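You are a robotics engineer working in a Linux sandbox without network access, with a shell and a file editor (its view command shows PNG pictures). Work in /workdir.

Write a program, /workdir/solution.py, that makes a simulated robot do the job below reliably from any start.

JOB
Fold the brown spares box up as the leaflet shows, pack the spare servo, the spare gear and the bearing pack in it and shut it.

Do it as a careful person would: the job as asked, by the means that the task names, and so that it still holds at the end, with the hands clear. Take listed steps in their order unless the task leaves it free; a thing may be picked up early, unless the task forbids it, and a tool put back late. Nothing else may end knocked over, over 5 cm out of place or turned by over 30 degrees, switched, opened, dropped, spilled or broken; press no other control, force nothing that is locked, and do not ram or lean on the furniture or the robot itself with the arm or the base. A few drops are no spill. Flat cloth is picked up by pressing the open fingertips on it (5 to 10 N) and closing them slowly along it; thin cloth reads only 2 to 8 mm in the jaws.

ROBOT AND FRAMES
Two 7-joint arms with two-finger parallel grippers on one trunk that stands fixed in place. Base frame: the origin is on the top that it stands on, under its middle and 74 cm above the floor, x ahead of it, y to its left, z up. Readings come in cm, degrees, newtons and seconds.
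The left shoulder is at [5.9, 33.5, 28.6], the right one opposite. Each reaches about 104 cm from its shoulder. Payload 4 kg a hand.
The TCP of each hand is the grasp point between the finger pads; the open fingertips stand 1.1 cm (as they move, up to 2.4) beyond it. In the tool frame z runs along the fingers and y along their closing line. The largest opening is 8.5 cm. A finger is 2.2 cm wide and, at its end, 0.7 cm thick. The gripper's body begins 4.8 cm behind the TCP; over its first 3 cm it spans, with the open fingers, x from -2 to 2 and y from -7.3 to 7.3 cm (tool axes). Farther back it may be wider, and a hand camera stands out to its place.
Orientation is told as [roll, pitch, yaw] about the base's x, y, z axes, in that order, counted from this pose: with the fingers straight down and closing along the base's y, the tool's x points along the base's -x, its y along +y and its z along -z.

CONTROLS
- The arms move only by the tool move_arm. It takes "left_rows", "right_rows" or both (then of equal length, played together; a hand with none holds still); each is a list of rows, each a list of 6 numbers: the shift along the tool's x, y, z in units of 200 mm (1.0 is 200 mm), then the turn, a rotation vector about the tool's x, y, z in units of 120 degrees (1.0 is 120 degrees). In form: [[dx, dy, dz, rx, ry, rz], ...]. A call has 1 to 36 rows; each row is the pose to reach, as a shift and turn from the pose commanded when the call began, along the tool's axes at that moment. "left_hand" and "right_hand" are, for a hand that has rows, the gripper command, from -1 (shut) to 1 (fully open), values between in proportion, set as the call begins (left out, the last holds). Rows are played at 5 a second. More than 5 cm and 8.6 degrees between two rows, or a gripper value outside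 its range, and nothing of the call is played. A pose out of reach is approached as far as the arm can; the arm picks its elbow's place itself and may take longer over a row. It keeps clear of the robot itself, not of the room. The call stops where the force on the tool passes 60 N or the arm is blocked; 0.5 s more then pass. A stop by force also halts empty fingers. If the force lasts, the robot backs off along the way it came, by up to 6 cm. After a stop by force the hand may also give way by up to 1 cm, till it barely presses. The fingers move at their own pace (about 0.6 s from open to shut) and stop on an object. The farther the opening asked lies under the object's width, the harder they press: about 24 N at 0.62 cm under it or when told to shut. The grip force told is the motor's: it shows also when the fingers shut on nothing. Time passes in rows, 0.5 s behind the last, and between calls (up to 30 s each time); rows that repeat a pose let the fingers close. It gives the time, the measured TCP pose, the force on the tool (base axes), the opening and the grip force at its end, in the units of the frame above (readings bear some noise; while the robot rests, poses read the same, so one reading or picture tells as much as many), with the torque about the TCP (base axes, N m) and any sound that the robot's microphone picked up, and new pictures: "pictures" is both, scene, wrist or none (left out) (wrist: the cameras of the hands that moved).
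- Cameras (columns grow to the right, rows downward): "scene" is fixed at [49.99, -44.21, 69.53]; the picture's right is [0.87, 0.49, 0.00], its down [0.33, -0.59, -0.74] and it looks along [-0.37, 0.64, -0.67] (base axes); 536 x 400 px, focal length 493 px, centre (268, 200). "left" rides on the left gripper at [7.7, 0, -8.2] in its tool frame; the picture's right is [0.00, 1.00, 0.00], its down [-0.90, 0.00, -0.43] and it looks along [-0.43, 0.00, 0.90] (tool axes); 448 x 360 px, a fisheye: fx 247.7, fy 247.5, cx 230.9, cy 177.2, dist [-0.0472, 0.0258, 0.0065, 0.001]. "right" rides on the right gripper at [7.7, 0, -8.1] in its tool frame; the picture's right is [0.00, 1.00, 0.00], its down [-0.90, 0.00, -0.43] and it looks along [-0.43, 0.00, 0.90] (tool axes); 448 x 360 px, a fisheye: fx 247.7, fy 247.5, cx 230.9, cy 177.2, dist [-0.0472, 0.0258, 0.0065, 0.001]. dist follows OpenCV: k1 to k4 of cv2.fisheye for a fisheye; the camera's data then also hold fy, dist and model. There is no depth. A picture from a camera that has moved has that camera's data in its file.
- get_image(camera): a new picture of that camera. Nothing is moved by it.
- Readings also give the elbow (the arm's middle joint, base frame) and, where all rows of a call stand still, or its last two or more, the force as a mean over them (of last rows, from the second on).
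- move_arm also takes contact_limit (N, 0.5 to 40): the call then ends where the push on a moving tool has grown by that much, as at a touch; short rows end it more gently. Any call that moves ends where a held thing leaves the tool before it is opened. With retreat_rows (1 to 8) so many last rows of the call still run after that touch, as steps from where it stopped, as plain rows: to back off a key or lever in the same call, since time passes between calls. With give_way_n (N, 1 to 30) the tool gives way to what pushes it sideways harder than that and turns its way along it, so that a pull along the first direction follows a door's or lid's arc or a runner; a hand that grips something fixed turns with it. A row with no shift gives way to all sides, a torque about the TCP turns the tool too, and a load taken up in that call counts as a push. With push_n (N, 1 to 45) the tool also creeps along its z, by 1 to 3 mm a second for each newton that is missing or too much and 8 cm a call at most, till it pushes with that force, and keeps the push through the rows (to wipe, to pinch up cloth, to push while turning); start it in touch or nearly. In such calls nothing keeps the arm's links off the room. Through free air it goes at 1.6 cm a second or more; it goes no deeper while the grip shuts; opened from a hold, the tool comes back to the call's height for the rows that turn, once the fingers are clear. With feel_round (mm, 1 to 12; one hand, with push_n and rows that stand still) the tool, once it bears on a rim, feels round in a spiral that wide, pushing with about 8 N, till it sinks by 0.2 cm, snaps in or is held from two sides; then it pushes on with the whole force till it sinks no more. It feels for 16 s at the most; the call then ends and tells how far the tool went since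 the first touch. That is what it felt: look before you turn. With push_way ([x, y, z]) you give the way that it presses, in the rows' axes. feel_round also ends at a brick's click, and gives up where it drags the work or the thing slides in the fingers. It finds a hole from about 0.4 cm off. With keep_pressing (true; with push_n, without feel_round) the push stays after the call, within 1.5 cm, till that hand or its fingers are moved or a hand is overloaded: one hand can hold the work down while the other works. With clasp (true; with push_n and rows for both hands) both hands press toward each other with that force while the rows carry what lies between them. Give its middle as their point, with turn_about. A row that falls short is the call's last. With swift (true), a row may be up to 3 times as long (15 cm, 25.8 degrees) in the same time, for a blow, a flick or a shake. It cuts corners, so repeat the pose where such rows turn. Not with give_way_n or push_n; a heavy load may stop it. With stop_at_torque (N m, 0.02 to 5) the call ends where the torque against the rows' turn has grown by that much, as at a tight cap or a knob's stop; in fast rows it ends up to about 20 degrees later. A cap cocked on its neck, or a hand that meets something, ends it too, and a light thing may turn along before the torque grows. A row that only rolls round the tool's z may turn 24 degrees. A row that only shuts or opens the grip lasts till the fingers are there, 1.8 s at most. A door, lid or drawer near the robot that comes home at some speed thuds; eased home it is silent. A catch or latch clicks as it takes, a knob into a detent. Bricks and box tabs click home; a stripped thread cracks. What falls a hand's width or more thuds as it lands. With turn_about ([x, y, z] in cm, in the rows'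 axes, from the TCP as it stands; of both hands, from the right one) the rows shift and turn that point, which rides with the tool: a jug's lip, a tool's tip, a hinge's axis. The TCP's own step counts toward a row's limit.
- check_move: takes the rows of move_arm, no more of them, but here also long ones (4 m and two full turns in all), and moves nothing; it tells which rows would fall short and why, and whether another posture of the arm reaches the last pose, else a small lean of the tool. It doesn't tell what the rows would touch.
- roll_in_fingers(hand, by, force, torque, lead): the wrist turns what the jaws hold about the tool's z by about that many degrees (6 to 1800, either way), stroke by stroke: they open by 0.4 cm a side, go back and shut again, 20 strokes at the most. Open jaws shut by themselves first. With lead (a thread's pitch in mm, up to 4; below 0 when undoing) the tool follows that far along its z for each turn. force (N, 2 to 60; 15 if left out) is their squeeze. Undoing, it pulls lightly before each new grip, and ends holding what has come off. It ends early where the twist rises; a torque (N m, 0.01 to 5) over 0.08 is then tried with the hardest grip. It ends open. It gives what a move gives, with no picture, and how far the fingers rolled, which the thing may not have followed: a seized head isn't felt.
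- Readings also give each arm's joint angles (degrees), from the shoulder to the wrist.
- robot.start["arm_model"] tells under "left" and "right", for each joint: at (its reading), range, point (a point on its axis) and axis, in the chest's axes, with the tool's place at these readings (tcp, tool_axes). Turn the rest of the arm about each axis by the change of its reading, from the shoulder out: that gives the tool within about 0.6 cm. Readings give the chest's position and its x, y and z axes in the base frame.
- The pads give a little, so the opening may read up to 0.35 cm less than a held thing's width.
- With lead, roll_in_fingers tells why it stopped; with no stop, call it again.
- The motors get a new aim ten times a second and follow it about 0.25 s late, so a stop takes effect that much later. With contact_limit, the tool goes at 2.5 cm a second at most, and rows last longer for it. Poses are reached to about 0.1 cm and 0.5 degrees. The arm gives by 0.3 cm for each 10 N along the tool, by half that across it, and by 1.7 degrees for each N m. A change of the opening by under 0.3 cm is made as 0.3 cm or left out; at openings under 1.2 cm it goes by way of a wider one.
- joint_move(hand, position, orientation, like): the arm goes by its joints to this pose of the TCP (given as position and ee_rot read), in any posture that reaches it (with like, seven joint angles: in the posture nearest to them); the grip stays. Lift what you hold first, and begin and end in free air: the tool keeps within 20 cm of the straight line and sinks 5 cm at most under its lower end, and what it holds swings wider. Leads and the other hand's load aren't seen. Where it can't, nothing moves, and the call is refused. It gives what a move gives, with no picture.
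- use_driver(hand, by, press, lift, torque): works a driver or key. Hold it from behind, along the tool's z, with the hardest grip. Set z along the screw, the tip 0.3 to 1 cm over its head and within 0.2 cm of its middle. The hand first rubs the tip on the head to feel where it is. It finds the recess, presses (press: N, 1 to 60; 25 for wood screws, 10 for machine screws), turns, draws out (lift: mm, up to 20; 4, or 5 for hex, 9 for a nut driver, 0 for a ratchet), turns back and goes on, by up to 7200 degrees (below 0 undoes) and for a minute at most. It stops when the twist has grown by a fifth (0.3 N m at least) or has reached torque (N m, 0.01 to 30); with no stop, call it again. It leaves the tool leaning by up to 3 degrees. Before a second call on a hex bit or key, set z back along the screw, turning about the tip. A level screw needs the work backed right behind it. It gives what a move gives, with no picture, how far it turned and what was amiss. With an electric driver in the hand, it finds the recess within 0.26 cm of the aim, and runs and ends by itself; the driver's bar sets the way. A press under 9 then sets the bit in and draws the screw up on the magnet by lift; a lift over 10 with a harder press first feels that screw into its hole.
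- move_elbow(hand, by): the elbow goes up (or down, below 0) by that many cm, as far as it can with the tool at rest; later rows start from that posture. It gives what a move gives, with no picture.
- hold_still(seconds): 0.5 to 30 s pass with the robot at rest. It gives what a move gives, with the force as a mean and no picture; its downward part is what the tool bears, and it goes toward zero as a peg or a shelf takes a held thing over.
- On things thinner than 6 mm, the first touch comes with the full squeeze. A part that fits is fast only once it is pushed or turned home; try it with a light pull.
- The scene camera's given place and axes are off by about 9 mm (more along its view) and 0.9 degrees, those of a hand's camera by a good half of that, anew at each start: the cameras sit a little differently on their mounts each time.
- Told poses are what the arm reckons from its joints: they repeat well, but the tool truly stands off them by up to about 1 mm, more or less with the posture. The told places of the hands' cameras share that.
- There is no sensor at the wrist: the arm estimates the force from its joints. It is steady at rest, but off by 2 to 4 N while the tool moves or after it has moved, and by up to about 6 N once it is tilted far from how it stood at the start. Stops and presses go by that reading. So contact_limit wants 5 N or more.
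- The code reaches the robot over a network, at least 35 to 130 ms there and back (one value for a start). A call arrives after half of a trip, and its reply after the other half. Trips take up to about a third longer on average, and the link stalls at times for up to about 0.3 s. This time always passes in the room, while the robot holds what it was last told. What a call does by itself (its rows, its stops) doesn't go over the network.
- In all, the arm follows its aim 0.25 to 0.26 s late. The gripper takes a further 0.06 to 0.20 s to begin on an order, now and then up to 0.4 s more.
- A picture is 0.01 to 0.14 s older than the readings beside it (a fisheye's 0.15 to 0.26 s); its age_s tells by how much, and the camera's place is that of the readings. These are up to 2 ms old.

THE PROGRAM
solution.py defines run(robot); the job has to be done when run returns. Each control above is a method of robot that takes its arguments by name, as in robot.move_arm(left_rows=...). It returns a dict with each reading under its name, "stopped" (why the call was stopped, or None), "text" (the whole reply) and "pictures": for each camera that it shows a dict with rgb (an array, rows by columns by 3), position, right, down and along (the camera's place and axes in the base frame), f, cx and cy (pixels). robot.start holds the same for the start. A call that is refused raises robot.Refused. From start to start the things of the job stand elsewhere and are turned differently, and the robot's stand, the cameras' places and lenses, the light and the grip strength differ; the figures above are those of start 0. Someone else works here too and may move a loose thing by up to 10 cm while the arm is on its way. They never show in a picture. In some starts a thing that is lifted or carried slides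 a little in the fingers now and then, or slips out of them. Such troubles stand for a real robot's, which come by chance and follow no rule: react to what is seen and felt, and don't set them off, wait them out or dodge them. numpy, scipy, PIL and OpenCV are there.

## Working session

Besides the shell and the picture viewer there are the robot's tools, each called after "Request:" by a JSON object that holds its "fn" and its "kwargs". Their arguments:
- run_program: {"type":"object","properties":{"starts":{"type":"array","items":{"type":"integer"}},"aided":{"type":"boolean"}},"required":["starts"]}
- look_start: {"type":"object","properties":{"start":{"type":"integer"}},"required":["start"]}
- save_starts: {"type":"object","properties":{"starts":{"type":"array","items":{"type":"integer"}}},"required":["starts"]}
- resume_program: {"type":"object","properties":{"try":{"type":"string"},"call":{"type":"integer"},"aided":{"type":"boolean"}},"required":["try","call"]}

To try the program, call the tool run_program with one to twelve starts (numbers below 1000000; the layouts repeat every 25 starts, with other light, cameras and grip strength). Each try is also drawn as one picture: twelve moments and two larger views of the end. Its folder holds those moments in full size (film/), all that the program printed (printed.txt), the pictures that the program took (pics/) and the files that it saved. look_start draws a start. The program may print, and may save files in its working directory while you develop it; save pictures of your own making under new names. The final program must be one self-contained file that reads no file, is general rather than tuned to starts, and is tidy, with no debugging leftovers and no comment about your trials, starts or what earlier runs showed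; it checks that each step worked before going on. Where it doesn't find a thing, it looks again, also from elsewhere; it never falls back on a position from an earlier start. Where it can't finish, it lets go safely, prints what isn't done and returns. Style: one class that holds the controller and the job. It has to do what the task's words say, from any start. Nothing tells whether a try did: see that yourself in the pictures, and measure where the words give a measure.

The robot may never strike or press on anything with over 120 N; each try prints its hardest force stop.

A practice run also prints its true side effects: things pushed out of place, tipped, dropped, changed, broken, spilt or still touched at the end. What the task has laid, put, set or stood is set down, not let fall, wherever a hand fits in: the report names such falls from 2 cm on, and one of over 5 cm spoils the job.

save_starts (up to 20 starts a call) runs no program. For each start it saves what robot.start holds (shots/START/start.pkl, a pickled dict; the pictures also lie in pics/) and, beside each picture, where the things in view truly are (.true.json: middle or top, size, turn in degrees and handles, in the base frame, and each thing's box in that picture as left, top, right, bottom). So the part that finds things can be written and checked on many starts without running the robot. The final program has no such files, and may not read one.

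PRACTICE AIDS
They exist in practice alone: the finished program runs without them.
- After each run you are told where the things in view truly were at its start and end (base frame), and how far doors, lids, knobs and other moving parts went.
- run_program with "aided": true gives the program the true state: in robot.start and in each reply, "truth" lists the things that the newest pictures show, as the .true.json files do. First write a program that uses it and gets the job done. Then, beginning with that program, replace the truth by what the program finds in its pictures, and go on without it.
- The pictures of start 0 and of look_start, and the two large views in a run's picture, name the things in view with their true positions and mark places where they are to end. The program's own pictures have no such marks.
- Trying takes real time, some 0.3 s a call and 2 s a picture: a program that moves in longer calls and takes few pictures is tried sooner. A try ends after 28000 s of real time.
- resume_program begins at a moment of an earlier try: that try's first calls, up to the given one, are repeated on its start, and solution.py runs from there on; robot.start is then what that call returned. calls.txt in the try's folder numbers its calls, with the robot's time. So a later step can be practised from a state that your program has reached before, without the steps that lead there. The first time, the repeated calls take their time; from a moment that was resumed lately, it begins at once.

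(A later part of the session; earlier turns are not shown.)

```bash
cd /workdir; cat src/a_geom.py
```

```text
"""Fold the spares box, pack the servo, the gear and the bearing pack in it, and shut it.

Lengths are in cm, angles in degrees, forces in newtons.  The box frame has its origin under the
middle of the box's floor, x toward the right side wall, y toward the lid and z up.
"""
from types import SimpleNamespace

import cv2
import numpy as np
from scipy.ndimage import map_coordinates
from scipy.optimize import least_squares
from scipy.spatial.distance import cdist
from scipy.spatial.transform import Rotation

HANDS = ("left", "right")
CAMERAS = (*HANDS, "scene")
OTHER = {"left": "right", "right": "left"}
X, Y, Z = np.eye(3)

# ------------------------------------------------------------------------------------ the robot
TOOL_DOWN = np.diag([-1.0, 1.0, -1.0])
SHOULDER = {"left": np.array([6.0, 33.0, 28.58]), "right": np.array([6.0, -33.0, 28.58])}
UPPER_ARM, FOREARM, WRIST = 42.08, 31.43, 30.95
# The arm is planned with its elbow upright, which leaves six joints.
JOINT_LOW = np.array([-150.0, -40.0, 8.0, -130.0, 10.0, -165.0])
JOINT_HIGH = np.array([150.0, 120.0, 143.0, 130.0, 114.0, 165.0])
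JOINT_LEVER = np.array([0.8, 0.9, 0.7, 0.4, 0.5, 0.25])    # about how far a degree of each moves the hand
JOINT_SIGN = {"left": np.array([-1, 1, 1, 1, 1, 1]), "right": np.array([1, 1, 1, -1, 1, -1])}
TIP = 2.38                                  # shut fingertips, beyond the TCP
LENS = np.array([7.7, 0.0, -8.15])          # the hand camera in the tool frame
LENS_AXES = np.array([[0.0, 1.0, 0.0], [-0.902, 0.0, -0.431], [-0.431, 0.0, 0.902]])
# The fixed parts of the robot, as capsules: one end, the other end, radius.
POSTS = [((6, 33, 0), (6, 33, 29), 5.2), ((6, -33, 0), (6, -33, 29), 5.2), ((0, 0, 0), (0, 0, 3), 5.3),
         ((-7, 0, 9.5), (5.5, 0, 9.5), 3.0), ((0, 0, 10), (-13, 0, 80), 2.0)]
FINGER_BALLS = 4                            # how many of an arm's balls are its fingers
HAND_MARGIN = (5.0, 2.5)                    # what the two arms should keep apart, and must

# How far a camera may sit off its told place and axes.
MOUNT_ERROR = {"scene": [0.7, 0.7, 1.2, 0.7, 0.7, 0.7], "left": [0.35] * 6, "right": [0.35] * 6}
EASEL_SLOPE = 0.57                          # how far the leaflet leans back for each cm of height
TABLE_COLOUR = np.array([83.0, 128.0, 117.0])
# The level of the table top, in cells of 1 cm.
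GROUND = np.stack(np.meshgrid(np.arange(-70.0, 110.0), np.arange(-110.0, 110.0), [0.0], indexing="ij"), -1)[:, :, 0]

# ------------------------------------------------------------------------------------ the items
# patch: length, width and heights of the coloured part; grips: azimuth of the jaws -> width between
# them; slot: its place on the box's floor.
ITEMS = {"spare servo": SimpleNamespace(patch=(3.6, 2.2, [2.0]), grips={90: 3.7}, slot=(-4.7, -1.5)),
         "spare gear": SimpleNamespace(patch=(5.0, 5.0, [0.0, 1.2]), grips=dict.fromkeys(range(0, 180, 30), 5.0),
                                       slot=(0.0, 3.2)),
         "bearing pack": SimpleNamespace(patch=(5.6, 4.0, [0.0, 2.1]), grips={90: 4.0, 0: 5.6}, slot=(4.7, -1.5))}
ITEM_RADIUS, ITEM_HEIGHT = 3.4, 2.0
JAW_ROOM = 2.5                              # how much wider than an item the jaws come down on it

# -------------------------------------------------------------------------------------- the box
CARD = 0.3
BRACE = np.array([0.0, 0.31, -0.951])       # the way to press on the front wall's top


def _mirrored(outline):
    return outline + [(-x, y) for x, y in outline[::-1]]


def _panels():
    """The flat blank: name -> (parent, a point of the crease, outward direction, outline)."""
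    panels = {
        "floor": (None, None, None, _mirrored([(9.65, -7.65), (9.65, 7.65)])),
        "front wall": ("floor", (0, -7.65), -Y, _mirrored([(9.8, -12.46), (9.8, -7.65)])),
        "wall top": ("front wall", (0, -12.46), -Y, _mirrored([(9.8, -13.09), (9.8, -12.46)])),
        "inner wall": ("wall top", (0, -13.09), -Y, _mirrored([(9.1, -17.7), (9.45, -13.09)])),
        "back wall": ("floor", (0, 7.65), Y, _mirrored([(9.8, 7.65), (9.8, 12.47)])),
        "lid": ("back wall", (0, 12.47), Y, _mirrored([(9.35, 12.47), (9.35, 26.79)])),
        "lid flap": ("lid", (0, 26.79), Y, _mirrored([(8.8, 26.79), (7.65, 30.7)])),
    }
    for side, s in (("right", 1), ("left", -1)):
        for name, parent, crease, outward, outline in (
                ("side", "floor", (9.65, 0), s * X, [(9.65, -7.33), (14.45, -7.33), (14.45, 7.33), (9.65, 7.33)]),
                ("front ear", side + " side", (12, -7.33), -Y,
                 [(10, -13.3), (13.3, -13.3), (14.3, -11.4), (14.3, -7.33), (10, -7.33)]),
                ("back ear", side + " side", (12, 7.33), Y,
                 [(10, 7.33), (14.3, 7.33), (14.3, 10.8), (13.4, 12.85), (10, 12.85)]),
                ("lid wing", "lid", (9.2, 20), s * X,
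                 [(9.2, 13.0), (10.8, 13.4), (12.1, 14.4), (12.95, 15.7), (13.25, 17.3), (13.25, 24.5), (9.2, 26.0)])):
            panels[f"{side} {name}"] = (parent, (s * crease[0], crease[1]), outward,
                                        [(s * x, y) for x, y in outline[::s]])
    return panels


PANELS = _panels()

# The steps of the folding, each named after its crease; those of one stage go in any order.
STAGES = [["right side", "left side"], ["right front ear", "left front ear", "right back ear", "left back ear"],
          ["inner wall"], ["front wall"], ["wall top"], ["right lid wing", "left lid wing", "lid flap"],
          ["back wall"], ["lid"]]
# The angles to which the card springs back after each step.
OUTCOME = {**{name: {name: 85.0} for name in STAGES[0]}, **{name: {name: 93.0} for name in STAGES[1]},
           "inner wall": {"inner wall": 68.0}, "front wall": {"front wall": 50.0, "inner wall": 35.0},
           "wall top": dict.fromkeys(["front wall", "wall top", "inner wall", *STAGES[0], *STAGES[1][:2]], 90.0),
           "right lid wing": {"right lid wing": 93.0}, "left lid wing": {"left lid wing": 93.0},
           "lid flap": {"lid flap": 46.0}, "back wall": {"back wall": 39.0, "lid": 10.0},
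           "lid": dict.fromkeys(["back wall", "lid", "lid flap", *STAGES[1][2:]], 90.0)}
# Those to which it springs back where the tabs have not caught.
SETBACK = {"wall top": {"front wall": 52.0, "wall top": 39.0, "inner wall": 72.0}}
# A step has worked if these creases stay at these angles or more.
ENOUGH = {**{name: {name: 74.0} for name in STAGES[0]}, **{name: {name: 82.0} for name in STAGES[1]},
          "inner wall": {"inner wall": 52.0}, "front wall": {"front wall": 35.0, "inner wall": 10.0},
          "wall top": {"front wall": 78.0}, "right lid wing": {"right lid wing": 80.0},
          "left lid wing": {"left lid wing": 80.0}, "lid flap": {"lid flap": 28.0},
          "back wall": {"back wall": 25.0, "lid": -10.0}, "lid": {"back wall": 80.0, "lid": 82.0}}
FAIR_COST = 8.0                             # a step that costs less is worth doing without moving the box
EDGE_GAP = 1.3                              # how far from a panel's edge the fingers come down
# Panels that are lifted by their edge: where on the crease, their width, and how far they are overbent.
CREASES = {"right side": ((9.65, 0.0), 4.8, 141.0), "left side": ((-9.65, 0.0), 4.8, 141.0),
           "inner wall": ((0.0, -13.09), 4.61, 130.0), "lid flap": ((0.0, 26.79), 3.91, 100.0),
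           "right lid wing": ((9.2, 21.0), 4.05, 159.0), "left lid wing": ((-9.2, 21.0), 4.05, 159.0)}


# ------------------------------------------------------------------------------------- geometry
def unit(v):
    v = np.asarray(v, float)
    return v / np.maximum(np.linalg.norm(v, axis=-1, keepdims=True), 1e-12)


def wrap(angle):
    return (angle + 180.0) % 360.0 - 180.0


def heading(azimuth):
    a = np.radians(azimuth)
    return np.stack([np.cos(a), np.sin(a), np.zeros_like(a)], -1)


def azimuth_of(v):
    return np.degrees(np.arctan2(v[..., 1], v[..., 0]))


def dot(a, b):
    return np.einsum("...i,...i", a, b)


def spin(axis, angle):
    """Rotation matrices about unit axes; both arguments broadcast."""
    vector = np.asarray(axis, float) * np.radians(np.asarray(angle, float))[..., None]
    return Rotation.from_rotvec(vector.reshape(-1, 3)).as_matrix().reshape(vector.shape[:-1] + (3, 3))


def tool_turn(camera, tilt=0.0, lean=0.0):
    """Fingers down, the camera toward one azimuth, the wrist leaning by tilt toward another."""
    return spin(heading(np.asarray(lean) + 90.0), tilt) @ spin(Z, np.asarray(camera) + 180.0) @ TOOL_DOWN


def to_world(pose, points):
    """A thing's own points in the base frame; its pose is (x, y, yaw).  Both arguments broadcast."""
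    (x0, y0, yaw), (x, y, z) = (np.moveaxis(np.asarray(v, float), -1, 0) for v in (pose, points))
    cos, sin = np.cos(np.radians(yaw)), np.sin(np.radians(yaw))
    return np.stack(np.broadcast_arrays(x0 + cos * x - sin * y, y0 + sin * x + cos * y, z), -1)


def to_local(pose, points):
    return (np.asarray(points, float) - [pose[0], pose[1], 0.0]) @ spin(Z, pose[2])


def fold(angles):
    """Each panel's (rotation, shift) from the flat blank into the box frame."""
    placed = {}
    for name, (parent, crease, outward, _) in PANELS.items():
        if parent is None:
            placed[name] = (np.eye(3), np.zeros(3))
            continue
        rot, shift = placed[parent]
        a = np.radians(angles.get(name, 0.0))
        turn = (np.eye(3) + np.sin(a) * (np.outer(Z, outward) - np.outer(outward, Z))
                + (np.cos(a) - 1) * (np.outer(Z, Z) + np.outer(outward, outward)))
        pivot = np.array([*crease, CARD / 2])
        placed[name] = (rot @ turn, rot @ (pivot - turn @ pivot) + shift)
    return placed


def on_panel(angles, name, x, y, z=CARD / 2):
    """Where a point of the flat blank lies in the box frame."""
    rot, shift = fold(angles)[name]
    return rot @ [x, y, z] + shift


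def card_distance(points, angles):
    """Distance from box-frame points to the nearest panel that stands off the table."""
    best = np.full(points.shape[:-1], 99.0)
    for name, (rot, shift) in fold(angles).items():
        outline = np.array(PANELS[name][3])
        if (outline @ rot[2, :2] + shift[2]).max() > 1.0:
            low, high = np.append(outline.min(0), 0.0), np.append(outline.max(0), CARD)
            flat = (points - shift) @ rot
            best = np.minimum(best, np.linalg.norm(flat - np.clip(flat, low, high), axis=-1))
    return best


def segment_distance(points, a, b):
    a, b = np.asarray(a, float), np.asarray(b, float)
    t = np.clip((points - a) @ (b - a) / ((b - a) @ (b - a)), 0.0, 1.0)
    return np.linalg.norm(points - a - t[..., None] * (b - a), axis=-1)


def arm_joints(hand, position, turn):
    """Inverse kinematics; broadcasts over poses."""
    d = position - WRIST * turn[..., 2] - SHOULDER[hand]
    span = np.sqrt(dot(d, d))
    lift = np.arccos(np.clip((UPPER_ARM ** 2 + span ** 2 - FOREARM ** 2) / (2 * UPPER_ARM * span), -1, 1))
    bend = np.arccos(np.clip((span ** 2 - UPPER_ARM ** 2 - FOREARM ** 2) / (2 * UPPER_ARM * FOREARM), -1, 1))
    swing, pitch = np.arctan2(d[..., 1], d[..., 0]), np.arccos(d[..., 2] / span) - lift
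    out = heading(np.degrees(swing))
    side = out[..., [1, 0, 2]] * [-1, 1, 0]
    sin, cos = np.sin(pitch + bend)[..., None], np.cos(pitch + bend)[..., None]
    forearm, under = sin * out + cos * Z, cos * out - sin * Z
    x, y, z = np.moveaxis(turn, -1, 0)
    return np.degrees(np.stack([swing, pitch, bend, np.arctan2(dot(side, z), dot(under, z)),
                                np.arccos(np.clip(dot(forearm, z), -1, 1)),
                                np.arctan2(-dot(forearm, y), dot(forearm, x))], -1))


def elbow_place(hand, joints):
    pitch = np.radians(joints[..., 1:2])
    return SHOULDER[hand] + UPPER_ARM * (heading(joints[..., 0]) * np.sin(pitch) + Z * np.cos(pitch))


def arm_pose(hand, joints):
    """Forward kinematics; broadcasts over joint sets."""
    forearm = spin(Z, joints[..., 0]) @ spin(Y, joints[..., 1] + joints[..., 2])
    turn = forearm @ spin(Z, joints[..., 3]) @ spin(Y, joints[..., 4]) @ spin(Z, joints[..., 5] + 180.0)
    return elbow_place(hand, joints) + FOREARM * forearm[..., 2] + WRIST * turn[..., 2], turn


def joint_room(joints):
    return np.minimum(joints - JOINT_LOW, JOINT_HIGH - joints).min(-1)


def tip_length(opening):
    return float(np.interp(opening, [0, 2.1, 4.2, 6.4, 8.5], [TIP, 2.40, 2.21, 1.79, 1.07]))


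def hand_balls(position, turn, opening=0.0):
    """The hand as balls, fingers first: centres and radii."""
    half, tip, part = opening / 2, tip_length(opening), opening / 8.5
    pairs = [(half + 0.3, tip - 1.1, 1.1), (half + 0.3, tip - 2.9, 1.15), (half + 1.4, tip - 4.9, 1.5),
             (3.2 + 3.2 * part, -4.0 - 1.6 * part, 1.5), (5.0 + 1.4 * part, -5.9 - 2.2 * part, 1.6),
             (1.0 + 1.6 * part, -5.2, 1.9), (2.0, -7.6, 2.7)]
    balls = [(0, s * y, z, r) for y, z, r in pairs for s in (1, -1)]
    balls += [(-4, 0, -10, 2.6), (8.3, 0, -9.8, 2.2), (5.3, 0, -11.5, 1.3),
              (6.3, 2.8, -15.2, 2.3), (6.3, -2.8, -15.2, 2.3), (6.3, 0, -15.2, 2.3),
              (0, 0, -12, 4.1), (0, 0, -15.5, 4.1), (0, 0, -19, 4.1), (0, 0, -23, 4.3), (0, 0, -27, 4.7),
              (0, 0, -WRIST, 5.5)]
    balls = np.array(balls, float)
    return position[..., None, :] + balls[:, :3] @ np.swapaxes(turn, -1, -2), balls[:, 3]


def arm_balls(hand, position, turn, opening=0.0, elbow=None):
    """The hand, the forearm and the upper arm as balls."""
    centres, radii = hand_balls(position, turn, opening)
    if elbow is None:
        elbow = elbow_place(hand, arm_joints(hand, position, turn))
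    wrist, elbow = centres[..., -1:, :], elbow[..., None, :]
    fore = wrist + np.linspace(0.2, 1, 5)[:, None] * (elbow - wrist)
    upper = elbow + np.linspace(0.16, 0.64, 4)[:, None] * (SHOULDER[hand] - elbow)
    return np.concatenate([centres, fore, upper], -2), np.concatenate([radii, [4.8] * 4, [6.0], [5.2] * 4])


def post_balls():
    balls = [(np.array(a) + t * (np.array(b) - a), radius) for a, b, radius in POSTS
             for t in np.linspace(0, 1, int(np.linalg.norm(np.array(b) - a) / radius) + 2)]
    return np.array([centre for centre, _ in balls]), np.array([radius for _, radius in balls])


def ball_gap(a, b):
    """The least gap between two sets of balls; leading axes broadcast."""
    square = dot(a[0], a[0])[..., :, None] + dot(b[0], b[0])[..., None, :] - 2 * a[0] @ np.swapaxes(b[0], -1, -2)
    return (np.sqrt(np.abs(square)) - a[1][:, None] - b[1]).min((-1, -2))


def leaflet_distance(pose, points):
    """Distance to the leaflet, an easel that faces along its -y."""
    x, y, z = np.moveaxis(to_local(pose, points), -1, 0)
    before = (EASEL_SLOPE * z - y - 9.65) / np.hypot(1.0, EASEL_SLOPE)
    outside = np.stack([np.abs(x) - 21.0, np.maximum(np.maximum(y - 9.65, z - 26.5), before)], -1)
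    return np.linalg.norm(np.maximum(outside, 0.0), axis=-1) + np.minimum(outside.max(-1), 0.0)


def room_distances(leaflet, walls):
    """How far each cell over GROUND is from the leaflet, the walls and the robot's posts.

    The lowest level leaves the posts out, since flat card can lie under them.
    """
    levels = []
    for z in range(80):
        points = GROUND + z * Z
        gaps = [leaflet_distance(leaflet, points), *((points - point) @ inward for point, inward in walls)]
        gaps += [segment_distance(points, a, b) - radius for a, b, radius in POSTS if z]
        levels.append(np.min(gaps, 0).astype(np.float32))
    return np.stack(levels, -1)


def shortfall(value, wanted, least):
    """A cost that grows as a margin falls under what is wanted, and is infinite under the least."""
    return np.where(value < least, np.inf, 6.0 * np.clip((wanted - value) / (wanted - least), 0.0, 1.0) ** 2)
```

```bash
cd /workdir; cat src/c_ctrl.py
```

```text
class Unfinished(Exception):
    """A step that could not be done."""


class BoxPacker:
    """The controller of both arms, what is known of the table, and the job."""

    def __init__(self, robot):
        self.robot = robot
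        self.reading = robot.start
        self.position, self.turn = {}, {}       # the poses last commanded
        for hand in HANDS:
            self.resync(hand)
        self.clicked = False                    # whether a click has been heard
        self.laden = None                       # the hand that carries an item
        self.gains, self.mounts = {}, {camera: np.zeros(6) for camera in CAMERAS}
        self.table = self.room = None           # the top's corners; the distances to what is fixed
        self.pose = np.zeros(3)                 # the box's x, y and yaw
        self.angles = {}                        # its creases
        self.items, self.packed = {}, []        # name -> x, y, yaw; the names of those in the box
        self.steps = {name: make_step(name) for stage in STAGES for name in stage}
        self.grasps = {name: grasp_stroke(name) for name in ITEMS}
        self.done = []                          # the steps that are done
        self.plan = []                          # the steps to come, each with the box's pose for it
        self.random = np.random.default_rng(0)

    # ---------------------------------------------------------------------------- moving a hand
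    def measured(self, hand):
        turn = Rotation.from_euler("xyz", self.reading[hand + "_ee_rot"], degrees=True).as_matrix()
        return np.array(self.reading[hand + "_position"], float), turn @ TOOL_DOWN

    def resync(self, hand):
        self.position[hand], self.turn[hand] = self.measured(hand)

    def opening(self, hand):
        return float(self.reading[hand + "_opening"])

    def force(self, hand):
        return np.array(self.reading[hand + "_wrist_force"], float)

    def wait(self, seconds):
        self.reading = self.robot.hold_still(seconds=seconds)

    def play(self, hand, poses, opening=None, **options):
        """Run the hand through poses.  Returns why it stopped early, or None."""
        poses = list(poses)
        poses[:1] = self.line((self.position[hand], self.turn[hand]), poses[0], 4.8)
        if opening is not None:
            options[hand + "_hand"] = float(np.clip(opening / 4.25 - 1.0, -1.0, 1.0))
        while poses:
            batch, start, turn = poses[:36], self.position[hand], self.turn[hand]
            rows = [[*(turn.T @ (p - start) / 20.0), *(Rotation.from_matrix(turn.T @ r).as_rotvec(degrees=True) / 120.0)]
                    for p, r in batch]
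            self.reading = self.robot.move_arm(**{hand + "_rows": np.array(rows).tolist()}, **options)
            stopped = self.reading["stopped"]
            self.clicked |= "click" in self.reading["text"]
            short = "out of reach" in self.reading["text"] and len(self.line(self.measured(hand), batch[-1], 0.5)) > 1
            if stopped or short:
                self.resync(hand)
                return stopped or "out of reach"
            self.position[hand], self.turn[hand] = batch[-1]
            poses = poses[36:]
        return None

    def line(self, start, end, step=4.0):
        """Poses along a straight line between two poses, without the first."""
        twist = Rotation.from_matrix(start[1].T @ end[1]).as_rotvec()
        count = int(max(1, np.ceil(np.linalg.norm(end[0] - start[0]) / step),
                        np.ceil(np.degrees(np.linalg.norm(twist)) / 7.5)))
        return [(start[0] + (end[0] - start[0]) * t, start[1] @ Rotation.from_rotvec(twist * t).as_matrix())
                for t in np.arange(1, count + 1) / count]

    def follow(self, hand, places, turns=None, step=4.0, **options):
        """Move through places in straight lines."""
        poses = [(self.position[hand], self.turn[hand])]
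        turns = np.broadcast_to(self.turn[hand] if turns is None else turns, (len(places), 3, 3))
        for place, turn in zip(places, turns):
            poses += self.line(poses[-1], (np.asarray(place, float), turn), step)
        return self.play(hand, poses[1:], **options)

    def shift(self, hand, by, **options):
        return self.follow(hand, [self.position[hand] + by], **options)

    def grip(self, hand, opening):
        self.play(hand, [(self.position[hand], self.turn[hand])] * 4, opening=opening)

    def touch(self, hand, by, limit=5.0, step=0.15):
        """Move until something is felt.  Returns whether it was."""
        return bool(self.shift(hand, np.asarray(by, float), step=step, contact_limit=limit))

    def push(self, hand, force, way, shifts, **options):
        """Push one way with a force while going through shifts, one for each row."""
        poses = [(self.position[hand] + shift, self.turn[hand]) for shift in shifts]
        self.play(hand, poses, push_n=force, push_way=(self.turn[hand].T @ way).tolist(), **options)
        self.resync(hand)

    def take_hold(self, hand, place, way, force):
        """Come down on the card and keep pressing while the other hand works; the box follows the arm's give."""
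        self.follow(hand, [place - 0.8 * way])
        if not self.touch(hand, 1.8 * way):
            raise Unfinished("the card was not felt under the holding hand")
        touched = self.position[hand]
        self.push(hand, force, way, np.zeros((8, 3)), keep_pressing=True)
        return (self.position[hand] - touched) * [1, 1, 0]

    def let_go(self, hand, way=Z, rise=6.0):
        """End a press and draw back."""
        for _ in range(3):
            if not self.shift(hand, 2.0 * way, step=0.5):
                break
        self.resync(hand)
        self.shift(hand, rise * way)

    # ------------------------------------------------------------------------------- clearances
    def room_distance(self, points):
        cells = np.clip((points - GROUND[0, 0] + 0.5).astype(int), 0, np.array(self.room.shape) - 1)
        return self.room[cells[..., 0], cells[..., 1], cells[..., 2]]

    def room_gap(self, balls):
        """How far an arm's balls keep from what is fixed; the fingers may touch the table."""
        centres, radii = balls
        gap = self.room_distance(centres)
        gap[..., FINGER_BALLS:] = np.minimum(gap, centres[..., 2] + 1.0)[..., FINGER_BALLS:]
        return (gap - radii).min(-1)

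    def loose_gap(self, balls, besides=None):
        """How far balls keep from the box and the items."""
        centres, radii = balls
        gap = card_distance(to_local(self.pose, centres), self.angles)
        for x, y, _ in (pose for name, pose in self.items.items() if name != besides):
            beside = np.maximum(np.linalg.norm(centres[..., :2] - [x, y], axis=-1) - 0.9 * ITEM_RADIUS, 0.0)
            gap = np.minimum(gap, np.hypot(beside, np.maximum(centres[..., 2] - 2.4, 0.0)))
        return (gap - radii).min(-1)

    def standing_balls(self, hand):
        return arm_balls(hand, *self.measured(hand), self.opening(hand), np.array(self.reading[hand + "_elbow"]))

    def arm_gap(self, hand, position, turn, opening):
        """How far an arm would keep from the other one as that stands."""
        return ball_gap(arm_balls(hand, position, turn, opening), self.standing_balls(OTHER[hand]))

    def free_gap(self, hand, position, turn, opening, load=None):
        """How far an arm in free air, with the item that it holds, keeps from everything."""
        centres, radii = arm_balls(hand, position, turn, opening)
        if load:
            rim = heading(np.arange(0.0, 360.0, 45.0)) * (ITEM_RADIUS - 1.0) + 1.2 * Z
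            centres = np.concatenate([centres, position[..., None, :] + rim @ np.swapaxes(turn, -1, -2)], -2)
            radii = np.append(radii, [1.4] * len(rim))
        balls = (centres, radii)
        return np.min([self.room_gap(balls), self.loose_gap(balls, load), (centres[..., 2] - radii).min(-1) - 0.5,
                       ball_gap(balls, self.standing_balls(OTHER[hand]))], 0)

    def route(self, hand, start, goal, opening, load):
        """Joint sets from start to goal that keep clear of everything, or None."""
        def clear_part(a, b):
            """The joint sets on the way from a to b, up to the first that comes too close."""
            joints = np.linspace(a, b, int(np.abs(b - a) @ JOINT_LEVER / 1.5) + 2)
            places, turns = arm_pose(hand, joints)
            near = np.linalg.norm(places[:, None] - ends, axis=-1) + np.abs(joints[:, None] - [start, goal]).max(-1) / 8
            wanted = np.minimum(3.0, (end_gaps - 0.4 + 0.15 * near).min(-1))
            wrist = dot(places - WRIST * turns[..., 2] - SHOULDER[hand], heading(joints[:, 0]))
            clear = (self.free_gap(hand, places, turns, opening, load) >= wanted) & (wrist > np.minimum(near.min(-1), 12.0))
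            return joints[:len(joints) if clear.all() else np.argmin(clear)]

        def joined(a, b):
            part = clear_part(a, b)
            return len(part) and np.allclose(part[-1], b)

        def nearest(tree, joints):
            return tree[np.argmin(np.abs([way[-1] for way in tree] - joints) @ JOINT_LEVER)]

        ends, end_turns = arm_pose(hand, np.array([start, goal]))
        end_gaps = self.free_gap(hand, ends, end_turns, opening, load)
        trees, stops = ([[start]], [[goal]]), [start, goal]
        for attempt in range(2500):
            if attempt == 0 and joined(start, goal):
                break
            side = attempt % 2
            if attempt < 8 or self.random.random() < 0.4:
                offset = self.random.normal(0, min(attempt // 8, 8), 3) + (5.0 + 6.0 * (attempt // 2 % 4)) * Z
                target = arm_joints(hand, ends[side] + offset, end_turns[side])
            else:
                low, high = np.sort([start, goal], 0) + np.outer([-1, 1], [30, 60, 60, 30, 40, 30])
                target = self.random.uniform(low, high)
            way = nearest(trees[side], target)
            part = clear_part(way[-1], np.clip(target, JOINT_LOW + 3, JOINT_HIGH - 3))
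            if len(part) > 2:
                trees[side].append([*way, part[-2]])
                halves = [nearest(tree, part[-2]) for tree in trees]
                if joined(halves[0][-1], halves[1][-1]):
                    stops = halves[0] + halves[1][::-1]
                    break
        else:
            return None
        joints = [start]
        while len(stops) > 1:
            stops = stops[next((n for n in range(len(stops) - 1, 1, -1) if joined(stops[0], stops[n])), 1):]
            joints += list(np.linspace(joints[-1], stops[0], int(np.abs(stops[0] - joints[-1]) @ JOINT_LEVER / 1.5) + 2)[1:])
        return np.array(joints)

    def posture(self, hand):
        """The arm's six planned joints as they read, and how far its elbow is swung aside."""
        angles = np.array(self.reading[hand + "_joint angles"], float)
        return np.delete(angles, 2) * JOINT_SIGN[hand], angles[2]

    def settle_posture(self, hand, position, turn):
        like = np.insert(arm_joints(hand, position, turn) * JOINT_SIGN[hand], 2, 0.0)
        orientation = Rotation.from_matrix(turn @ TOOL_DOWN.T).as_euler("xyz", degrees=True)
        try:
            self.reading = self.robot.joint_move(hand=hand, position=position.tolist(),
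                                                 orientation=orientation.tolist(), like=like.tolist())
        except self.robot.Refused:
            return False
        self.resync(hand)
        return True

    def travel(self, hand, position, turn, opening=None, load=None):
        """Go through free air to a pose."""
        position = np.asarray(position, float)
        start = arm_joints(hand, self.position[hand], self.turn[hand])
        width = self.opening(hand) if opening is None else max(opening, self.opening(hand))
        joints = self.route(hand, start, arm_joints(hand, position, turn), width, load)
        if joints is None:
            raise Unfinished(f"the {hand} arm finds no clear way")
        poses = [(self.position[hand], self.turn[hand])]
        dense = list(zip(*arm_pose(hand, joints))) + [(position, turn)]
        for here, ahead in zip(dense, dense[1:] + [None]):
            if ahead is None or len(self.line(poses[-1], ahead, 4.5)) > 1:
                poses += self.line(poses[-1], here, 4.5)
        stopped = self.play(hand, poses[1:], opening=opening)
        if stopped:
            raise Unfinished(f"the {hand} arm was stopped on its way ({stopped})")
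        self.resync(hand)
        self.follow(hand, [position], turn)

    def park(self, hand):
        """Take an arm up and away from the box."""
        side = np.sign(SHOULDER[hand][1])
        azimuths, reaches = (grid.ravel() for grid in np.meshgrid(side * np.arange(-40.0, 121.0, 20.0), [32.0, 42.0]))
        places = SHOULDER[hand] * [1, 1, 0] + reaches[:, None] * heading(azimuths) + 30 * Z
        turns = tool_turn(azimuths)
        away = np.linalg.norm(places[:, :2] - self.pose[:2], axis=-1)
        cost = 5.0 * shortfall(self.free_gap(hand, places, turns, 8.5), 4.0, 1.0) - np.minimum(away, 50.0) + 0.08 * np.abs(azimuths)
        self.travel(hand, places[np.argmin(cost)], turns[np.argmin(cost)])

    def make_room(self, hand, places, turns):
        """Park the other arm if it stands in the way of these poses."""
        if self.arm_gap(hand, places, turns, 8.5).min() < 5.0:
            self.park(OTHER[hand])

    def go(self, hand, position, turn, opening=None, load=None):
        """Travel to a pose, and get the other arm out of the way if need be."""
        if self.arm_gap(hand, position, turn, self.opening(hand)) < 2.0:
            self.park(OTHER[hand])
        try:
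            self.travel(hand, position, turn, opening, load)
        except Unfinished:
            self.park(OTHER[hand])
            self.travel(hand, position, turn, opening, load)
```

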